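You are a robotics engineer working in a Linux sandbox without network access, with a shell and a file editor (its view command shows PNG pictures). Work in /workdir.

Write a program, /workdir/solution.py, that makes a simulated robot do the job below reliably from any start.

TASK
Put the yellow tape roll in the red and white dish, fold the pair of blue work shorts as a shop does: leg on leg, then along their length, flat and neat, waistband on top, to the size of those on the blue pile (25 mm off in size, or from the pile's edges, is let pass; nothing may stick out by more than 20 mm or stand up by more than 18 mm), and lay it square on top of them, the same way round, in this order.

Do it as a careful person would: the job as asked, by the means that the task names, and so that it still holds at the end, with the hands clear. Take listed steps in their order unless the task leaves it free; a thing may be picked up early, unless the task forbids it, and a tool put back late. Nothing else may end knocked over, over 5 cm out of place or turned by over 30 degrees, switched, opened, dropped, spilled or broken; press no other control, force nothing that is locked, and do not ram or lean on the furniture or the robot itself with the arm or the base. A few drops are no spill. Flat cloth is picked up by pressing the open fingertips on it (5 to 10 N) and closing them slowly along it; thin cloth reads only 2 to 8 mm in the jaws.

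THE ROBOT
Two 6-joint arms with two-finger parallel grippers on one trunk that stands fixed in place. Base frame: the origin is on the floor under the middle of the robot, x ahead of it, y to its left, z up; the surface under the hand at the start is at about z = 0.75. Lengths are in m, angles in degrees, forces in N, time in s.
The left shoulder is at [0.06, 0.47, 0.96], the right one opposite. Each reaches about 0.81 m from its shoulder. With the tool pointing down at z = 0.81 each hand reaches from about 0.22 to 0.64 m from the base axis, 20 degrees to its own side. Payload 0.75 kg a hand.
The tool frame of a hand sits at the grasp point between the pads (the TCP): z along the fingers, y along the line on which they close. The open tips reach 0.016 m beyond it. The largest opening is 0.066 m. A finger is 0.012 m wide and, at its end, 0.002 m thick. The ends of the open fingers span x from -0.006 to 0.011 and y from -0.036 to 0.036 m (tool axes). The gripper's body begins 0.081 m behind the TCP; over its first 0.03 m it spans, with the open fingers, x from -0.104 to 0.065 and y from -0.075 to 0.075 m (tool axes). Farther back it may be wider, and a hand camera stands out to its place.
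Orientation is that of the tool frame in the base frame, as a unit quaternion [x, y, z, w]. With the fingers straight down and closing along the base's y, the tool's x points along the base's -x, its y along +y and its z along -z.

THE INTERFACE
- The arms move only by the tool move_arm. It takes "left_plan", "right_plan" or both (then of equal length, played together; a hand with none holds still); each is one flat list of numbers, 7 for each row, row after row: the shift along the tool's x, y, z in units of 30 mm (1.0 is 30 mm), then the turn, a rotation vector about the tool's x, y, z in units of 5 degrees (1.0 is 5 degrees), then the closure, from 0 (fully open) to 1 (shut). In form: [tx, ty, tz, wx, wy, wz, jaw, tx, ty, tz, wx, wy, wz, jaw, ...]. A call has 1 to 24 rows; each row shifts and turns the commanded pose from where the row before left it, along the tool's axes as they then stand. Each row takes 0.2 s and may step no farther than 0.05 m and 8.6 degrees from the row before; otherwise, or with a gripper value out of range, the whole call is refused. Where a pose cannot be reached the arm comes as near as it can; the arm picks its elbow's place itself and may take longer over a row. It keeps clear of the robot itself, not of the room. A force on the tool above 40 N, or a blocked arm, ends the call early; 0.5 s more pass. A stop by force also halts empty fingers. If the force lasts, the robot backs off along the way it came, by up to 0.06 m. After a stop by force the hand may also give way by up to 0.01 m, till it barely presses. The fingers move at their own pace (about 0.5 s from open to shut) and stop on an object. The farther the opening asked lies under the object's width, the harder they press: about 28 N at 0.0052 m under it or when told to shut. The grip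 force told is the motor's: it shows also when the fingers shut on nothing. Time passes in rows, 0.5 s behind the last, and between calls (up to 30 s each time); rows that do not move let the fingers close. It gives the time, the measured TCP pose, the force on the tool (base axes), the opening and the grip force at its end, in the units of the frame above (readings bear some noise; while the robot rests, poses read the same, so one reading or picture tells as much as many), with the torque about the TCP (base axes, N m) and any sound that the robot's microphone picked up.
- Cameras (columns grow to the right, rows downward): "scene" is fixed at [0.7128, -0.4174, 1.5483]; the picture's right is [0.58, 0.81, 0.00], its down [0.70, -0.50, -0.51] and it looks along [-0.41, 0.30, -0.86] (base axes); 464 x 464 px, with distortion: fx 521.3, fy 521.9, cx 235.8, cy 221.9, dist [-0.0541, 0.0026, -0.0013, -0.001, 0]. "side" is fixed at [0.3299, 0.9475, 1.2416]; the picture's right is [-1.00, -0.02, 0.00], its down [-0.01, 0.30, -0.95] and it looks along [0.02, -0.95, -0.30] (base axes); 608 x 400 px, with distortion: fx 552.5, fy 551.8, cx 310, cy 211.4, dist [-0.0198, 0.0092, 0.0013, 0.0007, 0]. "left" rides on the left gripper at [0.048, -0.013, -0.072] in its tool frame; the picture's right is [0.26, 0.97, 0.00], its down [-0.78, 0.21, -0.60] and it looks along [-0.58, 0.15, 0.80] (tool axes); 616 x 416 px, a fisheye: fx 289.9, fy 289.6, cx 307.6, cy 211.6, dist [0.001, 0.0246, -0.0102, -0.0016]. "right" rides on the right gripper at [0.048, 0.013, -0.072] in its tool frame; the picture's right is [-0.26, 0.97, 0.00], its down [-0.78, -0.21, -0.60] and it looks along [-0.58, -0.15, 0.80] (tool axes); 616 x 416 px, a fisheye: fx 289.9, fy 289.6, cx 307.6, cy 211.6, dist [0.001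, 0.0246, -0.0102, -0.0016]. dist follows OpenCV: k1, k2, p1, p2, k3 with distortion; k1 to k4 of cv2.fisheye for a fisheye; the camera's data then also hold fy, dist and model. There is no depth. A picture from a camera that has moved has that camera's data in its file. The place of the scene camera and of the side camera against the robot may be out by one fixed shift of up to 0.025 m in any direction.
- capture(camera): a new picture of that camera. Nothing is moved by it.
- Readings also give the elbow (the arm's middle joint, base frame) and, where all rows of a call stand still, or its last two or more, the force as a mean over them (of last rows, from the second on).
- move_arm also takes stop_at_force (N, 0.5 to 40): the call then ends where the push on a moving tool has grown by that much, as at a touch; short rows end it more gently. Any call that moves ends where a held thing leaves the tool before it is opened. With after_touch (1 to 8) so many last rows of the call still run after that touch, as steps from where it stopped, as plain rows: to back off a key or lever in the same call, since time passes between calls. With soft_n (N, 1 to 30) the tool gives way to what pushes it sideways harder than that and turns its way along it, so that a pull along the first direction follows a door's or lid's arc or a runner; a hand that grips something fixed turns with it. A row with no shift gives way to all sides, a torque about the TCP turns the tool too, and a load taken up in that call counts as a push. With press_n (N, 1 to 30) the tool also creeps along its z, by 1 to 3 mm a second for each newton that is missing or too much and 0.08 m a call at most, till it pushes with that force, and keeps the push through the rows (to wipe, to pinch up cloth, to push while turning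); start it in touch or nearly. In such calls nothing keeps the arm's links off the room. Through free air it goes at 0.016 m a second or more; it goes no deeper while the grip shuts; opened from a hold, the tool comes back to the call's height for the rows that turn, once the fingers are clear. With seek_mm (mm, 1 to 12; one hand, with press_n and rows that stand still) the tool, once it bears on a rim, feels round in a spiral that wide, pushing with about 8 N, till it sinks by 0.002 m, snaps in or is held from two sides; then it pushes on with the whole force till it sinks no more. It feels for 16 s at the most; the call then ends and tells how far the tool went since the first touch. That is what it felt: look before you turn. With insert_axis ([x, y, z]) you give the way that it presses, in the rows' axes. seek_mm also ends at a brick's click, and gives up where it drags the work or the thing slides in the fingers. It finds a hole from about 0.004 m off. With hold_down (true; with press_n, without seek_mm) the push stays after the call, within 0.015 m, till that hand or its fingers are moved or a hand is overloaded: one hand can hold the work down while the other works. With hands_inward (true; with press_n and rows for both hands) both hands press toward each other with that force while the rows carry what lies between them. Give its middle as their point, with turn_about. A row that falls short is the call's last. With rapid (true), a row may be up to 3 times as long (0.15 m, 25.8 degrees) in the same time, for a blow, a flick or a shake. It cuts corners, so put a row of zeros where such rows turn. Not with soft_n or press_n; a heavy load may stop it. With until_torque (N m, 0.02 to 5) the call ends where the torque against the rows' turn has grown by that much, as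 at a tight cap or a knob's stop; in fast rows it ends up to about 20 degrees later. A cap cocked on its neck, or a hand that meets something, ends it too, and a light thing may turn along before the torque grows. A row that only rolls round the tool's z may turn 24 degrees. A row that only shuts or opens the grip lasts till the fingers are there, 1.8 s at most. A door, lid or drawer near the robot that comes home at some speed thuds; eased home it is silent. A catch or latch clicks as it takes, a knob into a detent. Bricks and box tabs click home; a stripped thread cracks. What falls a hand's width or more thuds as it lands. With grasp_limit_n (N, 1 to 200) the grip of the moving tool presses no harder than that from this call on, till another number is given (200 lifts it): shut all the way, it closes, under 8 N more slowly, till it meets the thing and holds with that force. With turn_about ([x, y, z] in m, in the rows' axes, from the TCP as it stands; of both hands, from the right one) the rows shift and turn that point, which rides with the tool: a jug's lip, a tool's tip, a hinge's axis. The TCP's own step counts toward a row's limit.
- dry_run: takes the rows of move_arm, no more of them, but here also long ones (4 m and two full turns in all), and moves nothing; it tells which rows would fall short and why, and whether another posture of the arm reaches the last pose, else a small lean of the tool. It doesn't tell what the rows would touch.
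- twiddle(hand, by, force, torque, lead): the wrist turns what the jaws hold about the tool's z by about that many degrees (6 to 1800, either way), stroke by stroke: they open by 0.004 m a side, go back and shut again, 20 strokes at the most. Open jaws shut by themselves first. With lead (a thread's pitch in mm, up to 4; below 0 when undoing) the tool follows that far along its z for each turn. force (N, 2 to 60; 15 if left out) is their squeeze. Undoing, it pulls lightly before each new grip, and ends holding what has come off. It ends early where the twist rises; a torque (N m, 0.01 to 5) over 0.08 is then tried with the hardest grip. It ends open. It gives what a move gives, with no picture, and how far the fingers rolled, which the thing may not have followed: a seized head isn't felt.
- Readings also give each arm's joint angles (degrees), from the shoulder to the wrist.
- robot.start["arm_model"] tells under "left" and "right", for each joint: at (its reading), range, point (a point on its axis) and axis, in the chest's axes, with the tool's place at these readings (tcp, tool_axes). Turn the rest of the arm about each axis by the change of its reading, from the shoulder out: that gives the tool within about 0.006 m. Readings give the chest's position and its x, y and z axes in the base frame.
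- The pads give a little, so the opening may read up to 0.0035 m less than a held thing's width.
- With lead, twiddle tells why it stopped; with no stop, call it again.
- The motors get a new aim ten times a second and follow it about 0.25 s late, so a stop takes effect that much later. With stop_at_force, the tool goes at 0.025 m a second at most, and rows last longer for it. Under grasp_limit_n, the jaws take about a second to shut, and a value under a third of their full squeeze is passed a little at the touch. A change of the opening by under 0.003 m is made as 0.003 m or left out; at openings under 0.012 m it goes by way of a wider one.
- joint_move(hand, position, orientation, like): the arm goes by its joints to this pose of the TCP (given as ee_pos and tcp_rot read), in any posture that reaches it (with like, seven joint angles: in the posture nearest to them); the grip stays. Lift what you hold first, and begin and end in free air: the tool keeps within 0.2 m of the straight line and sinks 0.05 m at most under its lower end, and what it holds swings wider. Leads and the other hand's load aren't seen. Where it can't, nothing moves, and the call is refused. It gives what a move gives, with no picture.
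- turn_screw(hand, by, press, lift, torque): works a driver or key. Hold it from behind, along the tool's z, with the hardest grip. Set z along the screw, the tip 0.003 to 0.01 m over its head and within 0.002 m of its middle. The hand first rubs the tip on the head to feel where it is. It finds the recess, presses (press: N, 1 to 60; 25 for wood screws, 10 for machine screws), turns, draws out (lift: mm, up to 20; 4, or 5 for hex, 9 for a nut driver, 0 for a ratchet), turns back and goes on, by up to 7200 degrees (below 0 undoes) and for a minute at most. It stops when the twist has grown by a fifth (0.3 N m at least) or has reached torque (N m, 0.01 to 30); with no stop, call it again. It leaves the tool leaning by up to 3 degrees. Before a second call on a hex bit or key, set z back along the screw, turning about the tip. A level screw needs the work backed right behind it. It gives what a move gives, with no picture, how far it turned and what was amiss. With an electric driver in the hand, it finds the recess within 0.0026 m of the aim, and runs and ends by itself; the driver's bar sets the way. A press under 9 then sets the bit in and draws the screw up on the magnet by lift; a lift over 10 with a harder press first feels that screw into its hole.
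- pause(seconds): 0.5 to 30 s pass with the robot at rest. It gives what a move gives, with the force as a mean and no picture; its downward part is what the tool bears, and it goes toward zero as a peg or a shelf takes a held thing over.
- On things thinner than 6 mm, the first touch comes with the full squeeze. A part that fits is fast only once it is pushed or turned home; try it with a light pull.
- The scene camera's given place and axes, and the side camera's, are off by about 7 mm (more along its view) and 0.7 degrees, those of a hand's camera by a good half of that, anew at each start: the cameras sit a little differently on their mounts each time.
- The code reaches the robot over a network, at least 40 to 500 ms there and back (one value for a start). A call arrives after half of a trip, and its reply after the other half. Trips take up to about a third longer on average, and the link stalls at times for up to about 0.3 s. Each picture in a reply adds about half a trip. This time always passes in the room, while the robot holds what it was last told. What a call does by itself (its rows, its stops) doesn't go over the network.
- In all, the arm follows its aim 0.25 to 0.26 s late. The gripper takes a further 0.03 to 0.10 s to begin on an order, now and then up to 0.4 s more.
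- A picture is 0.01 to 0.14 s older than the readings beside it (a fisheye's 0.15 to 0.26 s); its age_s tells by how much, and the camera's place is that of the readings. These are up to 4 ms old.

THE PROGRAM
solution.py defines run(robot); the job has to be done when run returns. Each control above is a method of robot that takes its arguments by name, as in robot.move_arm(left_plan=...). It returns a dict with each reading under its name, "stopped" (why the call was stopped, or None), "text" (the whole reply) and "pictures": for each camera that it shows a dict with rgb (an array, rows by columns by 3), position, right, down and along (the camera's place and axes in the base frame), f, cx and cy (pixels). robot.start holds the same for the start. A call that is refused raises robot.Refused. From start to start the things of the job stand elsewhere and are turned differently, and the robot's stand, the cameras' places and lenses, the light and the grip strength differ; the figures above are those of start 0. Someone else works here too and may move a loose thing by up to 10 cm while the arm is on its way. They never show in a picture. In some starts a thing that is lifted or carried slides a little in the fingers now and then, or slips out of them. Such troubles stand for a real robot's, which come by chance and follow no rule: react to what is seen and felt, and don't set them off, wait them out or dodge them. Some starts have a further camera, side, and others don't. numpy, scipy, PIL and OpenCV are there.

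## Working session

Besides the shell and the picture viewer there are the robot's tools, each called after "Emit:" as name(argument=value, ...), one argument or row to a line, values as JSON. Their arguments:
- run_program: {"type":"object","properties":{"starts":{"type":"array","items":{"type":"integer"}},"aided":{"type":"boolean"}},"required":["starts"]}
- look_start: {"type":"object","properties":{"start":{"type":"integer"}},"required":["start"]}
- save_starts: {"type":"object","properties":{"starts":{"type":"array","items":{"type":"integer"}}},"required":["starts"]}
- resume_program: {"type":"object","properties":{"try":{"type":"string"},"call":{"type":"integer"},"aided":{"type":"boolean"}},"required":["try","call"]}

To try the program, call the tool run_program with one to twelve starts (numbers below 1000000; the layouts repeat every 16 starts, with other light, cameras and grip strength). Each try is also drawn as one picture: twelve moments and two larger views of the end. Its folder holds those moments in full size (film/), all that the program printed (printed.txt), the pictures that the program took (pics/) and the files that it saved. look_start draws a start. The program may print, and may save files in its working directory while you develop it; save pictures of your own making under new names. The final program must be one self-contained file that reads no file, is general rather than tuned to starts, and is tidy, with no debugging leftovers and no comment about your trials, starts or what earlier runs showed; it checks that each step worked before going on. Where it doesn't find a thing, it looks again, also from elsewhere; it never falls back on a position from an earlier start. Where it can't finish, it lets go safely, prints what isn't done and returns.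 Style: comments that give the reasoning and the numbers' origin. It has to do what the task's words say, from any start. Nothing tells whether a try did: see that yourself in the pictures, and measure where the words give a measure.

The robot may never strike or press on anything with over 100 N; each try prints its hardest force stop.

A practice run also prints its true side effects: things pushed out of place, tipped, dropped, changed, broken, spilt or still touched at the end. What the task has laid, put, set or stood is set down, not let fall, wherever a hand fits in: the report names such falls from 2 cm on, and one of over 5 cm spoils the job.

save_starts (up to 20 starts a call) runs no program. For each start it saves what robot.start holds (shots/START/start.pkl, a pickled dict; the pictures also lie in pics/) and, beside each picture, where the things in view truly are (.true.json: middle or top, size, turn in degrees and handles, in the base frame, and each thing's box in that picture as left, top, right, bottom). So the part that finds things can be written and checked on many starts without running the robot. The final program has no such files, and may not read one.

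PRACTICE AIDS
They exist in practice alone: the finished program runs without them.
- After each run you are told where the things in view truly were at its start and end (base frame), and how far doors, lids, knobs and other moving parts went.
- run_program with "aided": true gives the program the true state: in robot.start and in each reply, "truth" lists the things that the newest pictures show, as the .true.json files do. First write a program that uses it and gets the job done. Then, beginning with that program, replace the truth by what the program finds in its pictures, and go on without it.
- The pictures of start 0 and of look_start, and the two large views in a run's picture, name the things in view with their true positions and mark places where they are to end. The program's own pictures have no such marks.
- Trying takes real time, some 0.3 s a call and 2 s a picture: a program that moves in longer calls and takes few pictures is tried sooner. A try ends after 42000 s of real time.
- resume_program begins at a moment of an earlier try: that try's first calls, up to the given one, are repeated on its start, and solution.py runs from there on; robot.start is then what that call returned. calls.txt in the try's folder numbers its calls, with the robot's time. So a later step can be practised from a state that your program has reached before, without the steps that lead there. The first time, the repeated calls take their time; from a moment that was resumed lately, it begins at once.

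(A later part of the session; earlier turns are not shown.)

```bash
cd /workdir; cat src/a_base.py src/c_arms.py src/g_run.py
```

```text
"""Put the tape roll in the dish, fold the shorts and lay them on the pile.

Lengths are in m and angles in degrees; headings count from the base's x toward its y.
"""
import re

import cv2
import numpy as np
from scipy.optimize import least_squares
from scipy.spatial.transform import Rotation

HANDS = ('left', 'right')
SHOULDER = {'left': np.array([0.06, 0.47, 0.96]), 'right': np.array([0.06, -0.47, 0.96])}
TABLE = 0.75
OPEN = 0.066         # largest opening
TIP = 0.016          # the fingertips reach this far beyond the TCP
WRIST = 0.2          # from the wrist's axis to the TCP
REACH = 0.582        # shoulder to wrist; the links add up to 0.606, the rest keeps the elbow bent
UP = np.array([0.0, 0.0, 1.0])


class Failed(Exception):
    """A step did not work, even when it was tried again."""


# ---------------------------------------------------------------- geometry

def unit(heading):
    return np.array([np.cos(np.radians(heading)), np.sin(np.radians(heading))])


def heading_of(vector):
    return np.degrees(np.arctan2(vector[1], vector[0]))


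def wrap(angle):
    return (angle + 180) % 360 - 180


def turned(points, angle):
    c, s = unit(angle)
    return np.asarray(points, float) @ np.array([[c, s], [-s, c]])


def xyz(xy, z=0.0):
    return np.array([xy[0], xy[1], z])


def rotation(vector):
    return Rotation.from_rotvec(vector).as_matrix()


def leaning(lean, toward):
    """The rotation that swings downward fingers by `lean` toward a heading."""
    return rotation(xyz(unit(toward - 90)) * np.radians(lean))


def tool(yaw, lean=0.0, toward=None):
    """Fingers down, the camera looking toward `yaw` and the jaws closing across that heading."""
    down = rotation(UP * np.radians(yaw)) @ np.diag([-1.0, 1.0, -1.0])
    return leaning(lean, yaw if toward is None else toward) @ down


def in_reach(hand, position, axes, reach=REACH):
    return np.linalg.norm(position - WRIST * axes[:, 2] - SHOULDER[hand]) <= reach


def reaching(hand, position, axes, toward=None, reach=REACH):
    """The pose with the fingers leaning, away from the shoulder if not told, just as far as the reach needs."""
    position = np.array(position, float)
    toward = heading_of(position - SHOULDER[hand]) if toward is None else toward
    for lean in range(65):
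        leant = leaning(lean, toward) @ axes
        if in_reach(hand, position, leant, reach):
            break
    return position, leant


def tips_at(point, axes, side=0.0):
    """The pose that puts the fingertips on a point; their middle lies 3 mm along the tool's x."""
    return point - axes @ [0.003, side, TIP], axes


def raised(pose, height):
    return pose[0] + height * UP, pose[1]


def trailing(axis, step, length):
    """The heading of a cloth's axis after its front was drawn by a step: it swings into line like a trailer."""
    way = heading_of(step)
    lag = np.tan(np.radians(wrap(way - axis)) / 2) * np.exp(-np.linalg.norm(step) / length)
    return way - 2 * np.degrees(np.arctan(lag))


class Frame:
    """A place and a heading on the table."""

    def __init__(self, origin, angle):
        self.origin = np.array(origin[:2], float)
        self.angle = float(angle)

    def to_base(self, points):
        return self.origin + turned(points, self.angle)

    def to_own(self, points):
        return turned(np.asarray(points, float) - self.origin, -self.angle)

    def at(self, u, v, z):
        return xyz(self.to_base([u, v]), z)


class Shape:
    """An outline, counter-clockwise in its own frame, and the heights of its bottom and top."""

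    def __init__(self, corners, bottom, top):
        self.corners = np.array(corners, float)
        self.heights = (bottom, top)
        sides = np.diff(self.corners, axis=0)
        self.lengths = np.linalg.norm(sides, axis=1)
        self.along = sides / self.lengths[:, None]
        self.normals = turned(self.along, -90)

    def nearest(self, points, normals):
        """For each edge point: the nearest side that faces its way, and the distance to it."""
        offsets = points[:, None] - self.corners[:-1]
        run = np.clip((offsets * self.along).sum(2), 0, self.lengths)
        distance = np.linalg.norm(offsets - run[..., None] * self.along, axis=2)
        distance[normals @ self.normals.T < 0.6] = 1.0
        return distance.argmin(1), distance.min(1)

    def coverage(self, points, within=0.012):
        """The length of outline that has edge points near it."""
        marks = np.concatenate([start + np.arange(0.005, length, 0.01)[:, None] * along
                                for start, length, along in zip(self.corners, self.lengths, self.along)])
        if not len(points):
            return 0.0
        return 0.01 * np.sum(np.linalg.norm(marks[:, None] - points, axis=2).min(1) < within)


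# ---------------------------------------------------------------- the things' shapes
# The outlines were traced in the hand cameras' pictures. In the shorts' frame u runs from the
# middle of the hem to the waistband and v to the left of that.

LENGTH = 0.48
HEM = 0.317          # half width at the hem
WAIST = 0.194        # half width at the waistband
SIDE = np.array([(0, HEM), (0.168, 0.299), (0.188, 0.283), (0.215, 0.283), (0.28, 0.268),
                 (0.34, 0.247), (0.40, 0.217), (0.44, 0.195), (LENGTH, WAIST)])
INSEAM = np.array([(0.188, 0), (0.181, 0.010), (0.165, 0.018), (0, 0.036)])
RIGHT_HALF = np.vstack([INSEAM, SIDE, [(LENGTH, 0)]]) * [1, -1]
SHORTS = Shape(np.vstack([RIGHT_HALF, RIGHT_HALF[-2::-1] * [1, -1]]), 0.752, 0.754)
LOWER_HALF = Shape(np.vstack([[(0, -0.1)], SIDE * [1, -1], [(LENGTH, -0.08)]]), 0.752, 0.754)
STRIP = Shape(np.vstack([RIGHT_HALF, RIGHT_HALF[:1]]), 0.752, 0.758)
# The two corners that are picked up, each with its origin in the corner.
HEM_CORNER = Shape([(0.07, -0.0075), (0, 0), (0, -0.05)], 0.752, 0.754)
WAIST_CORNER = Shape([(0, -0.08), (0, 0), (-0.04, 0.001), (-0.08, 0.023), (-0.14, 0.053)], 0.752, 0.758)
# Folded, the origin is where the two folds meet; u runs to the waistband, the notch is at -v.
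FOLDED = np.array([(0, 0), (0, -0.285), (0.034, -0.299), (0.202, -0.317), (0.202, -0.215),
                   (0.238, -0.195), (0.278, -0.194), (0.278, 0), (0, 0)])
PILE_TOP = 0.782
PILE = Shape([(0.006, -0.004), (-0.006, -0.274), (0.005, -0.286), (0.04, -0.297), (0.175, -0.306),
              (0.197, -0.286), (0.197, -0.212), (0.22, -0.201), (0.267, -0.196), (0.272, -0.003),
              (0.006, -0.004)], 0.754, 0.778)
PILE_CORNER = Shape([(0.16, -0.006), (0.006, -0.006), (0.003, -0.12)], 0.754, 0.78)
HEAP = Shape(FOLDED, 0.756, 0.8)   # the pile with the new pair on it
# Where the waistband meets the middle fold; that stays on the table while the other end is held.
BAND_CORNER = Shape([(0.278, -0.17), (0.278, 0), (0.14, 0)], 0.753, 0.762)

TAPE_RADII = (0.017, 0.031)
TAPE_HEIGHT = 0.019
DISH_RADIUS = 0.06
DISH_RIM = 0.785
DISH_FLOOR = 0.758


# ---------------------------------------------------------------- the arms

STICKING = np.radians(0.9)   # friction keeps the shoulder this far behind its aim
STICKING_TORQUE = 2.4        # N m, which is what that much lag presses with
CLOTH_GRIP = 24              # N, a little under the gripper's usual 28


def turn_between(start, end):
    """The rotation vector, in the first tool's axes, that leads to the second."""
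    return Rotation.from_matrix(start.T @ end).as_rotvec()


def upper_arm_angle(hand, position, axes):
    wrist = position - WRIST * axes[:, 2] - SHOULDER[hand]
    distance = np.linalg.norm(wrist)
    return np.degrees(np.arcsin(wrist[2] / distance) + np.arccos(min(distance / 0.606, 1)))


def shoulder_lag(hand, position):
    """How far the TCP would rise if the shoulder rose by its lag."""
    offset = position - SHOULDER[hand]
    return STICKING * np.cross(xyz(unit(heading_of(offset) - 90)), offset)


class Arms:
    """Takes the hands to poses (position, axes) and takes pictures.

    A hand truly stands turned by several degrees from its reading, enough to lift one open finger
    8 mm off the table. Fits to the shorts measure that twist; all poses given here allow for it.
    """

    def __init__(self, robot):
        self.robot = robot
        self.reading = robot.start
        self.aim = {hand: self.told(hand) for hand in HANDS}
        self.lead = dict.fromkeys(HANDS, 0.0)   # how many shoulder lags the command lies above the aim
        self.opening = dict.fromkeys(HANDS, OPEN)
        self.strength = 0.0                     # the hardest grip so far, which is that on the tape roll
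        self.twists = {hand: [(SHOULDER[hand], np.zeros(3), np.radians([4.0, 4.0, 4.0]))] for hand in HANDS}
        self.mounts = {hand: [] for hand in HANDS}
        self.scene_error = (np.zeros(6), np.r_[np.radians([0.8] * 3), [0.015] * 3])
        for hand in HANDS:
            if hand in robot.start['pictures']:
                self.hand_view(hand, robot.start['pictures'][hand])

    def told(self, hand):
        return (np.array(self.reading[hand + '_ee_pos']),
                Rotation.from_quat(self.reading[hand + '_tcp_rot']).as_matrix())

    def twist(self, hand, position):
        """The twist expected at a place and its doubt; it drifts by some 4 degrees a metre."""
        weights = np.array([1 / (doubt ** 2 + np.radians(4 * np.linalg.norm(position - place)) ** 2)
                            for place, _, doubt in self.twists[hand]])
        twist = (weights * [twist for _, twist, _ in self.twists[hand]]).sum(0) / weights.sum(0)
        return twist, np.hypot(weights.max(0) ** -0.5, np.radians(0.5))

    def pose(self, hand):
        position, axes = self.told(hand)
        return position, rotation(self.twist(hand, position)[0]) @ axes

    def place(self, hand):
        return self.told(hand)[0]

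    def width(self, hand):
        return self.reading[hand + '_gripper_width']

    def holds(self, hand, least=0.0008):
        """Free fingers read under 0.3 N, and fingers shut on nothing no width."""
        return self.width(hand) > least and self.reading[hand + '_grip_force'] > 0.8

    def hand_view(self, hand, picture):
        pose, mounts = self.told(hand), self.mounts[hand]
        twist, doubt = self.twist(hand, pose[0])
        view = View(hand, picture, np.r_[twist, 0, 0, 0], np.r_[doubt, [0.003] * 3], pose, self.width(hand))
        if self.width(hand) > 0.06 and len(mounts) < 3:
            mount = mount_error(view, pose, self.width(hand))
            mounts.extend([] if mount is None else [mount])
        if mounts:
            view.told += pose[1] @ np.median(mounts, 0)
        return view

    def look(self, camera):
        picture = self.robot.capture(camera=camera)['pictures'][camera]
        return self.hand_view(camera, picture) if camera in HANDS else View(camera, picture, *self.scene_error)

    def learn(self, view):
        """Keep what a fit has shown about a camera."""
        if view.camera in HANDS:
            self.twists[view.camera].append((view.pivot, view.error[:3], view.doubt[:3]))
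        else:
            self.scene_error = (view.error, np.hypot(view.doubt, np.r_[np.radians([0.1] * 3), [0.001] * 3]))

    def correct_aim(self, hand, share, turn_share=0.0):
        """Count the next rows from a share of the way to where the hand is, to make up for what it lacks."""
        (position, axes), (told, told_axes) = self.aim[hand], self.told(hand)
        self.aim[hand] = (position + share * (told - position),
                          axes @ rotation(turn_share * turn_between(axes, told_axes)))

    def send(self, rows, **options):
        """Play the rows. If a stop or a row out of reach ends that early, give that row's index."""
        for first in range(0, len(next(iter(rows.values()))), 24):
            plans = {hand + '_plan': np.ravel(own[first:first + 24]).tolist() for hand, own in rows.items()}
            self.reading = self.robot.move_arm(**plans, **options)
            self.strength = max(self.strength, *(self.reading[hand + '_grip_force'] for hand in HANDS))
            ending = self.reading['stopped'] or next((text for name, text in self.reading.items() if 'out of reach' in name), '')
            for hand in rows:
                if ending:
                    self.aim[hand] = self.told(hand)
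                if self.reading['stopped']:   # the robot counts on from where it stopped
                    self.lead[hand] = 0.0
                elif 'press_n' in options:    # its command has crept on under the surface
                    self.correct_aim(hand, UP)
                    lever = np.linalg.norm((self.place(hand) - SHOULDER[hand])[:2])
                    self.lead[hand] = -1 - options['press_n'] * lever / STICKING_TORQUE
            if ending:
                row = re.search(r'row (\d+)', ending)
                return first + (int(row.group(1)) - 1 if row else 0)
        return None

    def step_to(self, hand, position, axes, pressing):
        """Move the aim to a pose; give the shift, the turn and the axes that the command starts from."""
        axes = rotation(-self.twist(hand, position)[0]) @ axes
        start, start_axes = self.aim[hand]
        shift = position - start
        if pressing:
            shift[2] = 0
        else:
            rise = upper_arm_angle(hand, position, axes) - upper_arm_angle(hand, start, start_axes)
            lead = np.clip(np.clip(self.lead[hand], -1, 1) + rise / 0.4, -1, 1)
            shift += lead * shoulder_lag(hand, position) - self.lead[hand] * shoulder_lag(hand, start)
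            self.lead[hand] = lead
        self.aim[hand] = (position, axes)
        return shift, turn_between(start_axes, axes), start_axes

    def by_way_of(self, stage):
        """The stage, after one halfway to it if a wrist would swing out of reach in between."""
        halfway = {hand: ((self.aim[hand][0] + position) / 2, axes @ rotation(turn_between(axes, self.aim[hand][1]) / 2))
                   for hand, (position, axes) in stage.items()}
        if all(in_reach(hand, *pose, REACH + 0.008) for hand, pose in halfway.items()):
            return [stage]
        return [{hand: reaching(hand, *pose) for hand, pose in halfway.items()}, stage]

    def rows_to(self, stage, speed, pressing):
        steps = {hand: self.step_to(hand, *pose, pressing) for hand, pose in stage.items()}
        # A row takes 0.2 s and may turn by 8.6 degrees; its units are 30 mm and 5 degrees.
        count = int(np.ceil(max(max(np.linalg.norm(shift) / (0.2 * speed), np.degrees(np.linalg.norm(turn)) / 8.4, 1)
                                for shift, turn, _ in steps.values())))
        return [{hand: [*shift / count @ axes @ rotation(turn * row / count) / 0.03,
                        *np.degrees(turn) / count / 5, 1 - self.opening[hand] / OPEN]
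                 for hand, (shift, turn, axes) in steps.items()} for row in range(count)]

    def move(self, ways, speed=0.24, openings=None, touching=False, **options):
        """Take hands through their lists of poses, in step. It ends early at a force, or if a grip is lost."""
        self.opening.update(openings or {})
        pressing = 'press_n' in options
        stages = [{hand: way[min(index, len(way) - 1)] for hand, way in ways.items()}
                  for index in range(max(map(len, ways.values())))]
        for attempt in range(1, 5):
            rows = [(index, row) for index, stage in enumerate(stages) for part in self.by_way_of(stage)
                    for row in self.rows_to(part, speed, pressing)]
            last = self.send({hand: [row[hand] for _, row in rows] for hand in ways}, **options)
            if last is None:
                break
            stopped = self.reading['stopped']
            if stopped and not ('held thing' in stopped and all(self.holds(hand) for hand in ways if not self.opening[hand])):
                return
            if last == len(rows) - 1:
                return
            stages = stages[rows[last + 1][0]:]
            if not stopped and len(stages) > 1:   # a pose on the way may lean farther
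                stages[0] = {hand: reaching(hand, *pose, reach=REACH - 0.01 * attempt) for hand, pose in stages[0].items()}
        if not (touching or pressing):
            for hand in ways:
                self.correct_aim(hand, 0.6, 0.15)

    def settle(self, poses, within=0.004):
        """Make up for what the hands still lack of these poses."""
        for _ in range(2):
            off = [hand for hand in poses if np.linalg.norm(self.place(hand) - poses[hand][0]) > within]
            if not off:
                return
            for hand in off:
                self.correct_aim(hand, 1.0)
            self.move({hand: [poses[hand]] for hand in off})

    def grip(self, openings, rows=1, **options):
        """Change the openings in so many even steps, with the hands at rest."""
        plans = {hand: [[0] * 6 + [1 - step / OPEN] for step in np.linspace(self.opening[hand], opening, rows + 1)[1:]]
                 for hand, opening in openings.items()}
        self.opening.update(openings)
        return self.send(plans, **options)

    def shut(self, hands, rows=1, **options):
        """Shut the fingers; a call can end before they are there."""
        for _ in range(3):
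            if self.grip(dict.fromkeys(hands, 0.0), rows, **options) is None and max(map(self.width, hands)) < 0.02:
                return
            rows = 1

    def clamp(self, hands):
        """Cloth gives way after the first touch and the grip goes slack, unless that is asked for by force.

        A force only counts if it is less than the fingers' full strength.
        """
        self.shut(hands, grasp_limit_n=min(CLOTH_GRIP, 0.8 * self.strength))

    def touch(self, poses, force, **options):
        """Come straight down on these poses and creep on till the fingertips bear with that force."""
        self.settle({hand: raised(pose, 0.016) for hand, pose in poses.items()}, 0.005)
        self.move({hand: [pose] for hand, pose in poses.items()}, speed=0.12, touching=True)
        for _ in range(5):
            before = {hand: self.place(hand)[2] for hand in poses}
            self.grip({hand: self.opening[hand] for hand in poses}, 4, press_n=force, **options)
            # A joint that sticks in mid-air stands still too, so the height has to be right as well.
            if all(before[hand] - 0.004 < self.place(hand)[2] < poses[hand][0][2] + 0.009 for hand in poses):
                return

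    def approach(self, poses, opening):
        self.move({hand: [raised(pose, 0.06), raised(pose, 0.016)] for hand, pose in poses.items()},
                  openings=dict.fromkeys(poses, opening))

    def pinch(self, poses, opening, force, rows):
        """Gather flat cloth into a ridge under each of these poses."""
        self.approach(poses, opening)
        self.touch(poses, force)
        self.shut(poses, rows, press_n=force)
        self.clamp(poses)

    def lift(self, hands, height):
        self.move({hand: [reaching(hand, *raised(self.pose(hand), height))] for hand in hands}, speed=0.16)

# ---------------------------------------------------------------- the job

def let_go(arms):
    """Set down whatever is held and take the hands clear."""
    for hand in HANDS:
        if arms.holds(hand):
            low = reaching(hand, xyz(arms.place(hand), TAPE_GRIP + TIP), arms.pose(hand)[1])
            arms.move({hand: [low]}, touching=True, stop_at_force=15)
            arms.grip({hand: 0.033})
    for hand in HANDS:
        arms.lift([hand], max(0.0, 0.95 - arms.place(hand)[2]))


def run(robot):
    arms = Arms(robot)
    to_do = ['putting the tape roll in the dish', 'folding the shorts leg on leg',
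             'folding them along their length', 'laying them square on the pile']
    try:
        survey(arms, PILE_VIEW[0], (0.38, -0.36, 1.1))
        put_tape_in_dish(arms)
        to_do.pop(0)
        shorts = fold_leg_on_leg(arms, survey(arms, (0.4, 0.22, 1.1), (0.4, -0.22, 1.1)))
        pile = find_pile(arms)
        strip = find_strip(arms, shorts)
        to_do.pop(0)
        skew = fold_along_length(arms, strip)
        to_do.pop(0)
        lay_on_pile(arms, pile, skew)
    except (Failed, robot.Refused) as trouble:
        print(f'Not done: {"; ".join(to_do)}. Reason: {trouble}.')
        let_go(arms)
    else:
        print('The tape roll is in the dish and the shorts lie folded on the pile.')
```

```bash
cd /workdir; cat tmp/tow3.py; echo ------; cat tmp/fin.py; echo -----; cat tmp/pw2.py; echo ----; cat dev/hook.py; echo ----; cat dev/g5.py; echo ----; cat dev/g6.py; python3 tmp/tow3.py 031; python3 tmp/fin.py 031; python3 tmp/pw2.py 031
```

```text
import sys,re; sys.path.insert(0,'dev')
from off import *
run=int(sys.argv[1]); mm=lambda a:np.round(np.array(a)*1000).astype(int).tolist()
NOM=np.array([(0.004,-0.004),(0.004,-0.285),(0.276,-0.006),(0.278,-0.197),(0.198,-0.317)])
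def rigid(A,B):
    a=A-A.mean(0);b=B-B.mean(0); ang=np.degrees(np.arctan2((a[:,0]*b[:,1]-a[:,1]*b[:,0]).sum(),(a*b).sum())); return ang,B.mean(0)-A.mean(0),turned(b,-ang)-a
fr=lambda o:Frame(np.array(o['centre'][:2])+turned([-0.139,0.1585],o['yaw']+90),o['yaw']+90)
def marks(o,p):
    E=p.to_own(np.array(o['corners'])[:,:2]); C=p.to_own(np.array(o['own_corners']+[o['neck']])[:,:2])
    near=lambda q:E[np.linalg.norm(E-q,axis=1).argmin()]
    return np.array([near(NOM[0]),near(NOM[1]),C[4],C[2],C[1]])
if __name__=='__main__':
  for s in starts(run):
    L=log(run,s); P=[o for o in truths(L,'folded pair of blue work shorts') if o['centre'][2]>0.77]; p=fr(P[0])
    moved=[]
    for e in L:
        for o in e[1].get('truth',[]):
            if o['name'].startswith('folded') and o['centre'][2]>0.77 and 'right' in e[0]: moved.append(int(round(1000*np.linalg.norm(np.array(o['centre'])-P[0]['centre']))))
    S={e[0].split()[2]:o for e in L if e[0].startswith('cap') for o in e[1].get('truth',[]) if o['name'].startswith('pair')}
    if 'placed' not in S: print(s,'-'); continue
    a,c,res=rigid(NOM,marks(list(S.values())[-1],p)); a0,c0,_=rigid(NOM,marks(S['placed'],p))
    rel=[e for e in L if e[0].startswith('move draw_onto_pile') and e[1]['left_gripper_width']>0.02][0][1]['left_ee_pos']
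    print(s,'pile %.3f %.3f %2.0f'%(*P[0]['centre'][:2],p.angle),'angle %.1f (%.1f)'%(a,a0),'centre',mm(c),mm(c0),'tcp',mm(p.to_own(rel[:2])),'res',str(mm(res)).replace(', ',','),'moved',moved[-11:-4] if max(moved)>1 else '')
------
# usage: fin.py run : final state in the pile's frame (mm), heights along the way
import sys,re; sys.path.insert(0,'dev')
from off import *
run=int(sys.argv[1]); mm=lambda a:np.round(np.array(a)*1000).astype(int).tolist()
for s in starts(run):
    try: L=log(run,s)
    except Exception: print(s,'no log'); continue
    txt=open(f'runs/{run:03d}_start{s}/dbg.txt').read()
    S=[(e[0].split()[2].split(':')[0],o) for e in L if e[0].startswith('cap') for o in e[1].get('truth',[]) if o['name'].startswith('pair')]
    P=[o for o in truths(L,'folded pair of blue work shorts') if o['centre'][2]>0.77]
    fr=lambda o:Frame(np.array(o['centre'][:2])+turned([-0.139,0.1585],o['yaw']+90),o['yaw']+90)
    p0,p=fr(P[0]),fr(P[-1]); o=S[-1][1]
    m=re.findall(r"fit PILE guess .*? -> \[ *([\d.]+) +([\d.]+) *\] (-?[\d.]+) seen [\d.]+ left",txt)
    f=Frame(list(map(float,m[-1][:2])),float(m[-1][2]))
    var=re.search('variant(.*)',txt); 
    print('==',s,var.group(1) if var else '','pile moved',mm(np.array(P[-1]['centre'][:2])-P[0]['centre'][:2]),P[-1]['yaw']-P[0]['yaw'],'fit err',mm(p0.to_own(f.to_base((0.139,-0.158)))-(0.139,-0.158)),'%.1f'%(f.angle-p0.angle), 'FAILED '+txt.strip().split('\n')[-1] if 'Traceback' in txt else '')
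    own=lambda q:mm(np.r_[p.to_own(q[:2]),q[2]-0.782])
    print('   ext',[own(q) for q in o['corners']],'hemL,R',*[own(q) for q in o['own_corners'][:2]],'waistR,L',*[own(q) for q in o['own_corners'][2:]],'neck',own(o['neck']))
    seq=[]
    for t,o in S:
        if t in('released','find_strip'): x='%s %d/%d'%(t[:6],*mm([o['own_corners'][3][2]-0.75,o['top_z']-0.75]))
        elif t in('placed','end') or t.startswith('pat'): x='%s %d/%d'%(t,*mm([o['own_corners'][3][2]-0.782,o['top_z']-0.782]))
        else: continue
        if x not in seq: seq.append(x)
    print('   ',', '.join(seq))
-----
import sys,re,glob
for d in sorted(glob.glob('runs/0*_start*')):
    run=int(d[5:8]); s=int(d.split('start')[1])
    if run<int(sys.argv[1]): continue
    try: T=open(d+'/dbg.txt').read()
    except: continue
    i=T.rfind('fit STRIP')
    if i<0: continue
    T=T[i:].split('check_fold')[0]; out=[]
    for h in 'LR':
        m=re.findall(r'(pinch|clamp|lift|fold_along_length):\d+ \w+ %s n=.*? w=([\d.]+) g=(\d+)'%h,T)
        out.append(h+' '+' '.join('%s%.1f'%(k[0],float(w)*1000) for k,w,g in m if float(w)<0.03))
    print('%d/%3d lay %2d'%(run,s,s%16),' | '.join(out))
----

# ================================================================ practice only
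import pickle as _pickle, inspect as _inspect, time as _time, traceback as _tb
np.set_printoptions(precision=3, suppress=True, linewidth=200)
_LOG = []; _T = {}; _T0 = _time.time(); _ARMS = []
def dbg(*a):
    with open('dbg.txt', 'a') as f: print(*a, file=f)
_LOW = ('send', 'move', 'settle', 'grip', 'shut', 'press', 'look', 'move_arm', 'capture', 'pause', '_where', 'wrapped', '<listcomp>', '<dictcomp>', '<genexpr>', 'snap')
def _where():
    f = _inspect.currentframe(); names = []
    while f is not None and f.f_code.co_name in _LOW: names.append(f.f_code.co_name); f = f.f_back
    return '%s:%d' % (f.f_code.co_name, f.f_lineno), names[-1]
class _Proxy:
    def __init__(s, robot): s.r = robot; s.start = robot.start; s.Refused = robot.Refused; s.last = robot.start; s.n = 0; s.tag = None; s.note(robot.start)
    def note(s, r):
        for o in r.get('truth', []):
            if o['name'].startswith('folded') and o['centre'][2] < 0.766: continue
            _T[o['name']] = o
    def move_arm(s, **kw):
        r = s.last = s.r.move_arm(**kw); s.n += 1; w, how = _where()
        opts = {k: v for k, v in kw.items() if not k.endswith('_plan')}
        _LOG.append(('move ' + w, {k: v for k, v in r.items() if k != 'text'}, opts))
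        for h in HANDS:
            if h + '_plan' in kw:
                p = np.array(r[h + '_ee_pos']); d = np.round((p - _ARMS[-1].aim[h][0]) * 1000).astype(int) if _ARMS else ''
                dbg('%3d t=%.1f(%d) %s %s %s n=%d p=%s d=%s F=%s w=%.4f g=%.0f %s %s' % (s.n, r['t'], _time.time() - _T0, w, how, h[0].upper(), len(kw[h + '_plan']) // 7, p, d, np.round(r[h + '_contact_force']).astype(int), r[h + '_gripper_width'], r[h + '_grip_force'], ' '.join('%s=%s' % (k, np.round(v, 2)) for k, v in opts.items()), ('STOP ' + str(r['stopped'])[:70]) if r['stopped'] else ' '.join('SHORT %s %s' % (k[:5], v) for k, v in r.items() if 'out of reach' in k)))
        return r
    def pause(s, **kw): s.n += 1; s.last = s.r.pause(**kw); return s.last
    def capture(s, camera):
        r = s.r.capture(camera=camera); s.n += 1; s.note(r); tag = s.tag or _where()[0]
        r = dict(r, state={k: v for k, v in s.last.items() if k not in ('pictures', 'text')})
        if _ARMS: r['twist'] = _ARMS[-1].twist(camera, _ARMS[-1].place(camera)) if camera in HANDS else _ARMS[-1].scene_error
        _LOG.append(('cap %s %s' % (camera, tag), r))
        o = [o for o in r.get('truth', []) if o['name'] == 'pair of blue work shorts']
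        dbg('%3d cap %s %s' % (s.n, camera, tag), *(('corners', o[0]['own_corners'], 'top', o[0]['top_z'], 'neck', o[0].get('neck'), 'ext', o[0].get('corners')) if o else ()))
        return r
def snap(arms, tag, *cams):
    arms.robot.tag = tag
    for c in cams:
        try: arms.robot.capture(camera=c)
        except arms.robot.Refused: pass
    arms.robot.tag = None
_init = Arms.__init__
def _new_init(self, robot): _init(self, robot); _ARMS.append(self)
Arms.__init__ = _new_init
_fit = fit_shape
def fit_shape(views, shape, guess, *a, **k):
    f, seen = _fit(views, shape, guess, *a, **k)
    name = ([n for n, v in globals().items() if v is shape] + ['?'])[0]
    dbg('    fit', name, 'guess', guess.origin, '%.1f' % guess.angle, '->', f.origin, '%.1f' % f.angle, 'seen %.2f' % seen, *['%s w=%s dp=%s' % (v.camera, np.round(np.degrees(v.error[:3]), 1), np.round(v.error[3:] * 1000)) for v in views])
    return f, seen
def _finder(fn, name):
    def wrapped(view, *a, **k):
        p = fn(view, *a, **k); t = _T.get(name)
        dbg('    find', name, view.camera, p, '' if p is None or t is None else 'err %s' % np.round((p - t['centre'][:2]) * 1000))
        return p
    return wrapped
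find_tape = _finder(find_tape, 'yellow tape roll'); find_dish = _finder(find_dish, 'red and white dish')
_TAPES = [(0.468,-0.373),(0.492,-0.317),(0.426,-0.334),(0.533,-0.314),(0.529,-0.353),(0.545,-0.309),(0.515,-0.305),(0.46,-0.39),(0.447,-0.381),(0.459,-0.309),(0.472,-0.365),(0.499,-0.321),(0.495,-0.333),(0.482,-0.406),(0.553,-0.302),(0.499,-0.348)]
def _layout():
    o = _T.get('yellow tape roll')
    return 0 if o is None else int(np.argmin([np.hypot(o['centre'][0] - x, o['centre'][1] - y) for x, y in _TAPES]))
def _wrap_run(body):
    def run(robot):
        p = _Proxy(robot)
        try: body(p)
        except Exception: dbg(_tb.format_exc()); print(_tb.format_exc()[-300:])
        finally: _pickle.dump(_LOG, open('log.pkl', 'wb'))
    return run
----

def _after(name, tag, *cams):
    fn = globals()[name]
    def wrapped(arms, *a, **k):
        r = fn(arms, *a, **k); dbg('==', name, *([r] if isinstance(r, np.ndarray) else [r.origin, r.angle] if isinstance(r, Frame) else [])); snap(arms, tag, *cams); return r
    globals()[name] = wrapped
_after('lay_flap', 'released', 'left')
_after('follow_pile', 'followed')
_after('check_fold', 'folded', 'left')
_after('draw_onto_pile', 'placed', 'right')
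_after('pat', 'pat', 'right')
_run = run
def _body(robot):
    try: _run(robot)
    finally: dbg('mounts', {h: np.round(np.array(m) * 1000, 1).tolist() for h, m in _ARMS[-1].mounts.items()})
run = _wrap_run(_body)
----

def _after(name, tag, *cams):
    fn = globals()[name]
    def wrapped(arms, *a, **k):
        r = fn(arms, *a, **k); dbg('==', name, *([r] if isinstance(r, np.ndarray) else [r.origin, r.angle] if isinstance(r, Frame) else [])); snap(arms, tag, *cams); return r
    globals()[name] = wrapped
_after('lay_flap', 'released', 'left')
_after('follow_pile', 'followed')
_after('draw_onto_pile', 'placed', 'right')
_after('pat', 'pat', 'right')

_after('pinch_fold', 'pinched', 'scene')
_after('find_grip', 'grip')
_pinch = Arms.pinch; _first = [True]
def _skip(self, *a):
    if _first[0]: return
    snap(self, 'spread', 'right', 'scene'); _pinch(self, *a)
_lift = Arms.lift
def _skip_lift(self, *a):
    if _first[0]: _first[0] = False; return
    _lift(self, *a)
Arms.pinch = _skip; Arms.lift = _skip_lift
def _body(robot):
    robot.start = dict(robot.start, pictures={})
    arms = Arms(robot)
    arms.twists = {'left': [(np.array([0.3561, 0.1942, 1.0435]),np.array([0.06064, 0.00744, 0.0062]),np.array([0.01132, 0.01417, 0.01674])),(np.array([0.3082, 0.6143, 0.8357]),np.array([0.04646, 0.02168, 0.01056]),np.array([0.02351, 0.02666, 0.02564]))], 'right': [(np.array([0.3484, -0.2007, 1.0553]),np.array([-0.08982, -0.05433, 0.01877]),np.array([0.01114, 0.01368, 0.01657]))]}
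    arms.scene_error = (np.array([-0.00689, 0.00401, -0.00847, -0.00217, -0.01277, 0.00693]), np.array([0.00594, 0.00652, 0.00461, 0.00579, 0.00521, 0.00323]))
    arms.mounts = {'left': [np.array([-2.3, -2.2, -0.9]) / 1000] * 3, 'right': [np.array([-3.1, 1.9, 0.9]) / 1000] * 3}
    arms.opening = dict.fromkeys(HANDS, 0.0)
    dbg('mounts', {h: np.round(np.array(m) * 1000, 1).tolist() for h, m in arms.mounts.items()})
    FOLD_GRIPS.update(left=(0.202, -0.04), right=(0.202, -0.25))
    fold_along_length(arms, Frame((0.114, -0.081), 51.8))
    lay_on_pile(arms, Frame((0.258, 0.667), 2.0))
run = _wrap_run(_body)
86 pile 0.373 0.540  1 angle -1.6 (-1.6) centre [-11, -5] [-10, -4] tcp [22, -41] res [[5,-6],[-11,12],[-8,-19],[-8,3],[23,9]] moved 
88 pile 0.421 0.521 -1 angle -2.0 (-1.9) centre [-2, -10] [-1, -10] tcp [27, -37] res [[-2,-2],[-7,-6],[2,-14],[5,2],[2,20]] moved 
89 pile 0.362 0.538  1 angle -4.9 (-3.9) centre [-5, -10] [-1, -12] tcp [26, -55] res [[1,-4],[-10,5],[-3,-2],[5,-1],[8,2]] moved 
98 pile 0.372 0.513  4 angle -1.8 (-0.4) centre [-2, -4] [4, -6] tcp [26, -46] res [[-10,-12],[-10,19],[1,-12],[-2,-17],[21,23]] moved 
101 pile 0.364 0.530  6 angle 0.0 (-1.1) centre [0, -7] [3, -5] tcp [18, -35] res [[6,-3],[-1,-7],[2,-8],[-4,6],[-3,13]] moved [0, 0, 0, 48, 48, 48, 48]
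112 pile 0.358 0.531  2 angle -1.4 (-1.5) centre [-2, -9] [0, -8] tcp [24, -40] res [[2,-4],[-2,-2],[2,-5],[0,2],[-1,10]] moved 
113 pile 0.389 0.516  0 angle 0.3 (-0.4) centre [-3, 2] [1, 4] tcp [23, -40] res [[0,-8],[-10,3],[3,-17],[-8,-3],[15,25]] moved 
116 pile 0.386 0.521  1 angle -0.8 (-1.0) centre [-12, -5] [-9, -5] tcp [23, -39] res [[10,-1],[-14,-11],[-3,-5],[2,3],[5,13]] moved 
119 pile 0.353 0.547  1 angle -3.6 (-3.5) centre [-17, -1] [-16, -1] tcp [23, -38] res [[-2,-5],[-11,6],[-2,-18],[-6,-7],[21,24]] moved 
126 pile 0.490 0.530  6 angle 0.1 (-0.1) centre [6, -13] [6, -13] tcp [24, -29] res [[18,3],[-5,4],[-21,2],[-5,-2],[12,-6]] moved 
127 pile 0.442 0.519  5 angle -5.1 (-4.7) centre [-18, -5] [-13, -6] tcp [17, -35] res [[0,-6],[-10,2],[0,-6],[14,12],[-5,-1]] moved [0, 0, 0, 4, 4, 5, 5]
131 pile 0.395 0.512  3 angle -1.7 (-0.2) centre [15, -6] [18, -8] tcp [24, -39] res [[1,-16],[-10,14],[1,-4],[-8,-6],[15,13]] moved 
== 86  pile moved [-1, 0] 0.0 fit err [-3, 1] 0.1 
   ext [[262, -24, 15], [3, -10, 8], [-20, -273, -1], [206, -315, 2]] hemL,R [170, -332, 1] [206, -315, 2] waistR,L [258, -202, 4] [243, -224, 9] neck [261, -33, 19]
    releas 24/41, find_s 9/30, placed 12/33, pat 13/27, pat 14/27, pat 15/27, pat 14/25, pat 13/25, pat 9/25
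== 88  pile moved [0, 0] 0.0 fit err [12, 0] -0.9 
   ext [[283, -28, 17], [5, -11, 10], [-10, -295, -2], [193, -309, 2]] hemL,R [151, -333, -6] [193, -309, 2] waistR,L [279, -210, 4] [257, -226, 15] neck [281, -35, 24]
    releas 21/34, find_s 20/34, placed 17/37, pat 17/37, pat 17/29, pat 15/29
== 89  pile moved [0, 1] 0.0 fit err [-4, -13] -0.3 
   ext [[280, -30, 17], [13, -7, 19], [-21, -277, 15], [187, -329, 5]] hemL,R [154, -327, -10] [187, -329, 5] waistR,L [274, -220, 5] [258, -220, 16] neck [280, -30, 17]
    releas 18/41, find_s 17/39, placed 16/36, pat 17/25, pat 17/24, pat 16/24, pat 16/23
== 98  pile moved [0, 0] 0.0 fit err [8, -2] 0.7 
   ext [[213, -300, 1], [280, -26, 11], [-3, -15, 12], [-11, -265, 16]] hemL,R [174, -305, 1] [213, -300, 1] waistR,L [273, -222, 6] [256, -209, 17] neck [280, -26, 11]
    releas 21/51, find_s 21/51, placed 20/34, pat 20/28, pat 20/29, pat 20/27, pat 18/27, pat 17/26
== 101  pile moved [-41, 24] 6.0 fit err [-4, 6] 0.0 
   ext [[179, -375, -31], [327, -63, -4], [61, -34, 12], [25, -316, -5]] hemL,R [179, -375, -31] [214, -348, -18] waistR,L [305, -244, -21] [302, -260, -3] neck [327, -68, 5]
    releas 25/30, find_s 15/24, placed 1/29, pat 1/25, pat 1/24, pat 1/22, pat -2/22, pat -3/22
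== 112  pile moved [0, 0] 0.0 fit err [-1, 1] -0.4 
   ext [[191, -317, 9], [282, -20, 10], [8, -14, 12], [-3, -293, -2]] hemL,R [151, -327, -14] [191, -317, 9] waistR,L [275, -207, 3] [264, -215, 14] neck [280, -23, 20]
    releas 20/35, find_s 19/26, placed 17/35, pat 17/32, pat 17/28, pat 14/28
== 113  pile moved [0, 0] 0.0 fit err [10, -2] -0.1 
   ext [[274, -13, 10], [0, -11, 11], [-8, -282, 5], [211, -290, 6]] hemL,R [176, -320, -2] [211, -290, 6] waistR,L [267, -198, 3] [261, -214, 9] neck [275, -20, 17]
    releas 20/37, find_s 18/37, placed 10/35, pat 10/30, pat 10/29, pat 10/25, pat 9/25
== 116  pile moved [0, 0] 0.0 fit err [0, 3] 0.2 
   ext [[189, -310, 9], [265, -15, 10], [5, -8, 17], [-23, -299, 5]] hemL,R [137, -333, -27] [189, -310, 9] waistR,L [268, -201, 3] [262, -209, 11] neck [263, -18, 19]
    releas 19/35, find_s 14/27, placed 14/35, pat 15/28, pat 16/28, pat 12/28, pat 11/28
== 119  pile moved [0, 0] 0.0 fit err [-6, 2] 0.5 
   ext [[267, -26, 8], [-5, -1, 8], [-32, -270, 11], [193, -298, 7]] hemL,R [163, -318, 7] [193, -298, 7] waistR,L [252, -212, 4] [234, -219, 13] neck [265, -33, 15]
    releas 21/42, find_s 14/24, placed 14/34, pat 14/29, pat 14/27, pat 14/26, pat 13/26, pat 13/27
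== 126  pile moved [0, 0] 0.0 fit err [0, 9] -0.7 
   ext [[216, -337, -27], [260, -17, 9], [27, -15, 17], [5, -294, -2]] hemL,R [149, -321, -31] [216, -337, -27] waistR,L [279, -212, 0] [249, -185, 42] neck [260, -17, 9]
    releas 22/35, find_s 19/24, placed 47/47, pat 47/47, pat 48/48, pat 42/42
== 127  pile moved [-4, 2] 1.0 fit err [2, 3] -0.3 
   ext [[162, -329, 3], [279, -25, 17], [7, -3, 16], [-32, -273, -3]] hemL,R [142, -318, -11] [162, -329, 3] waistR,L [275, -207, 5] [252, -224, 13] neck [277, -33, 23]
    releas 21/41, find_s 18/41, placed 14/40, pat 14/26, pat 15/26, pat 13/26, pat 13/24
== 131  pile moved [0, 0] 0.0 fit err [8, 1] -0.3 
   ext [[223, -312, -20], [296, -21, 5], [24, -22, 12], [6, -273, 14]] hemL,R [188, -321, -2] [223, -312, -20] waistR,L [283, -213, -31] [283, -195, 29] neck [296, -21, 5]
    releas 20/51, find_s 19/51, placed 38/38, pat 38/38, pat 39/39, pat 30/30, pat 29/30
31/101 lay  5 L p12.8 c12.8 l10.8 f10.4 f9.6 f9.6 | R p10.4 c10.4 l8.0 f7.6 f6.4 f6.4
31/112 lay  0 L p8.2 c8.0 l7.6 f7.4 f6.8 f6.5 | R p8.6 c8.0 l7.4 f7.2 f5.5 f5.3
31/113 lay  1 L p6.7 c6.7 l6.3 f6.3 f6.0 f6.0 | R p10.0 c10.0 l7.5 f7.5 f6.3 f6.3
31/116 lay  4 L p19.7 p8.0 c8.0 l7.4 f7.2 f6.6 f6.2 | R p22.2 p11.0 c11.0 l10.9 f10.9 f5.4 f5.3
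31/119 lay  7 L p7.3 c7.3 l7.0 f7.0 f7.0 f7.0 | R p7.8 c7.8 l7.5 f7.3 f6.2 f6.2
31/126 lay 14 L p2.3 c2.3 l2.3 p10.3 c10.3 l9.5 f9.5 f2.3 f2.3 | R p7.2 c7.2 l6.8 f6.8 f6.1 f6.1
31/127 lay 15 L p3.5 c3.5 l3.5 p7.4 c7.4 l7.4 f7.4 f7.0 f6.2 | R p10.1 c10.1 l9.0 f9.0 f8.2 f8.2
31/131 lay  3 L p10.3 c10.3 l9.2 f9.2 f8.5 f8.5 | R p7.6 c7.6 l7.1 f7.1 f6.0 f6.0
31/ 86 lay  6 L p11.2 c9.6 l6.9 f6.6 f6.6 f6.3 | R p8.6 c8.6 l7.9 f7.9 f6.9 f6.9
31/ 88 lay  8 L p6.3 c6.3 l6.3 f6.3 f5.9 f5.6 | R p8.9 c8.6 l8.3 f7.9 f6.9 f6.6
31/ 89 lay  9 L p7.8 c7.8 l7.5 f7.5 f6.9 f6.3 | R p9.6 c9.6 l6.9 f6.9 f5.7 f5.4
31/ 98 lay  2 L p7.0 c6.2 l6.2 f6.2 f5.9 f5.9 | R p7.4 c7.0 l7.0 f7.0 f5.9 f5.9
```

```bash
cd /workdir; cat dev/off.py; cat tmp/hemgap.py | head -30; grep -n "check_fold\|BAND\|follow_pile\|PILE_CORNER" runs/031_start131/dbg.txt | cut -c1-330
```

```text
"""offline helpers: load the program's vision on logged pictures"""
import sys,pickle,glob,json,numpy as np,cv2,time
exec(open('/workdir/src/a_base.py').read()+open('/workdir/src/b_vision.py').read())
np.set_printoptions(precision=1,suppress=True,linewidth=200)
def log(run,s): return pickle.load(open(f'/workdir/runs/{int(run):03d}_start{s}/log.pkl','rb'))
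def starts(run): return sorted(int(d.split('start')[1]) for d in glob.glob(f'/workdir/runs/{int(run):03d}_start*'))
def entry(L,cam,tag): return [e for e in L if e[0]==f'cap {cam} {tag}'][-1]
def view(L,cam,tag,error=np.zeros(6),sd=4.0):
    r=entry(L,cam,tag)[1]; st=r['state']
    if cam in HANDS: return View(cam,r['pictures'][cam],error,[np.radians(sd)]*3+[0.004]*3,(np.array(st[cam+'_ee_pos']),Rotation.from_quat(st[cam+'_tcp_rot']).as_matrix()),st[cam+'_gripper_width'])
    return View(cam,r['pictures'][cam],error,[np.radians(0.8)]*3+[0.015]*3)
def truths(L,name): return [o for e in L for o in e[1].get('truth',[]) if o['name']==name]
def pile_truth(L):
    o=max(truths(L,'folded pair of blue work shorts'),key=lambda o:o['centre'][2]); a=o['yaw_deg' if 'yaw_deg' in o else [k for k in o if 'turn' in k or 'yaw' in k][0]]+90
    return Frame(np.array(o['centre'][:2])+turned([-0.139,0.1585],a),a)
import pickle,glob,sys,re,numpy as np
from scipy.spatial.transform import Rotation as R
np.set_printoptions(precision=0,suppress=True,linewidth=220)
def sh(r):
    o=[o for o in r.get('truth',[]) if o['name']=='pair of blue work shorts']
    return o[0] if o else None
for d in sorted(sum([glob.glob('runs/%s_start*'%a) for a in sys.argv[1:]],[])):
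    try: L=pickle.load(open(d+'/log.pkl','rb'))
    except Exception as e: continue
    caps=[(t,r) for t,r,*_ in L if t.startswith('cap')]
    def get(s,last=False):
        c=[r for t,r in caps if s in t and sh(r)]
        return (c[-1] if last else c[0]) if c else None
    a=get('right find_corner',True); b=get('draw_round'); c=get('released'); e=get('find_strip')
    if not(a and b and e): continue
    txt=open(d+'/dbg.txt').read()
    m=re.findall(r'fit HEM_CORNER.*-> \[(.*?)\] (\S+) seen (\S+) right w=\[(.*?)\]',txt)[-1]
    fit=np.array(m[0].split(),float); tw=np.array(m[3].split(),float)
    c0=np.array(sh(a)['own_corners'][0])
    pin=[r for t,r,*_ in L if t.startswith('move pinch')][0]
    pp=np.array(pin['right_ee_pos'])
    ang=float(m[1]); cs,sn=np.cos(np.radians(ang)),np.sin(np.radians(ang)); M=np.array([[cs,sn],[-sn,cs]])
    st=b['state']; ax=R.from_quat(st['right_tcp_rot']).as_matrix(); tip=np.array(st['right_ee_pos'])+ax[:,2]*0.016
    cd=(np.array(sh(b)['own_corners'][0])-tip)
    def own(r):
        o=np.array(sh(r)['own_corners']); n=np.array(sh(r)['neck'])
        # frame from right hem and right waist
        v=o[2,:2]-o[1,:2]; an=np.arctan2(v[1],v[0])-np.arctan2(0.123,0.48)
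        M=np.array([[np.cos(an),np.sin(an)],[-np.sin(an),np.cos(an)]])
        return M,o
156:105 t=144.9(4092) check_fold:1054 move R n=7 p=[ 0.415 -0.1    1.056] d=[-5  0  6] F=[-5 -4 -7] w=0.0660 g=0  
157:106 cap right check_fold:1055 corners [[0.296, 0.051, 0.751], [0.344, -0.018, 0.755], [0.437, 0.069, 0.755], [0.469, -0.017, 0.78]] top 0.799 neck [0.617, 0.086, 0.759] ext [[0.617, 0.086, 0.759], [0.447, 0.304, 0.769], [0.236, 0.144, 0.762], [0.344, -0.018, 0.755]]
158:107 cap scene check_fold:1055 corners [[0.296, 0.051, 0.751], [0.344, -0.018, 0.755], [0.437, 0.069, 0.755], [0.469, -0.017, 0.78]] top 0.799 neck [0.617, 0.086, 0.759] ext [[0.617, 0.086, 0.759], [0.447, 0.304, 0.769], [0.236, 0.144, 0.762], [0.344, -0.018, 0.755]]
159:    fit BAND_CORNER guess [0.44  0.299] -55.5 -> [0.447 0.306] -55.8 seen 0.31 right w=[-5.2 -3.3  0.7] dp=[ 0. -0.  0.] scene w=[-0.1  0.9 -0.2] dp=[-3.  2. 20.]
160:== check_fold
164:111 cap left follow_pile:1132 corners [[0.451, 0.346, 0.757], [0.495, 0.34, 0.754], [0.57, 0.434, 0.751], [0.563, 0.464, 0.807]] top 0.834 neck [0.572, 0.628, 0.765] ext [[0.573, 0.627, 0.776], [0.308, 0.639, 0.817], [0.297, 0.37, 0.786], [0.495, 0.34, 0.754]]
165:    fit PILE_CORNER guess [0.245 0.673] 4.7 -> [0.247 0.67 ] 5.8 seen 0.24 left w=[2.6 1.2 0.2] dp=[-0.  0. -0.]
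166:== follow_pile [0.249 0.665] 2.6603310093386456
```

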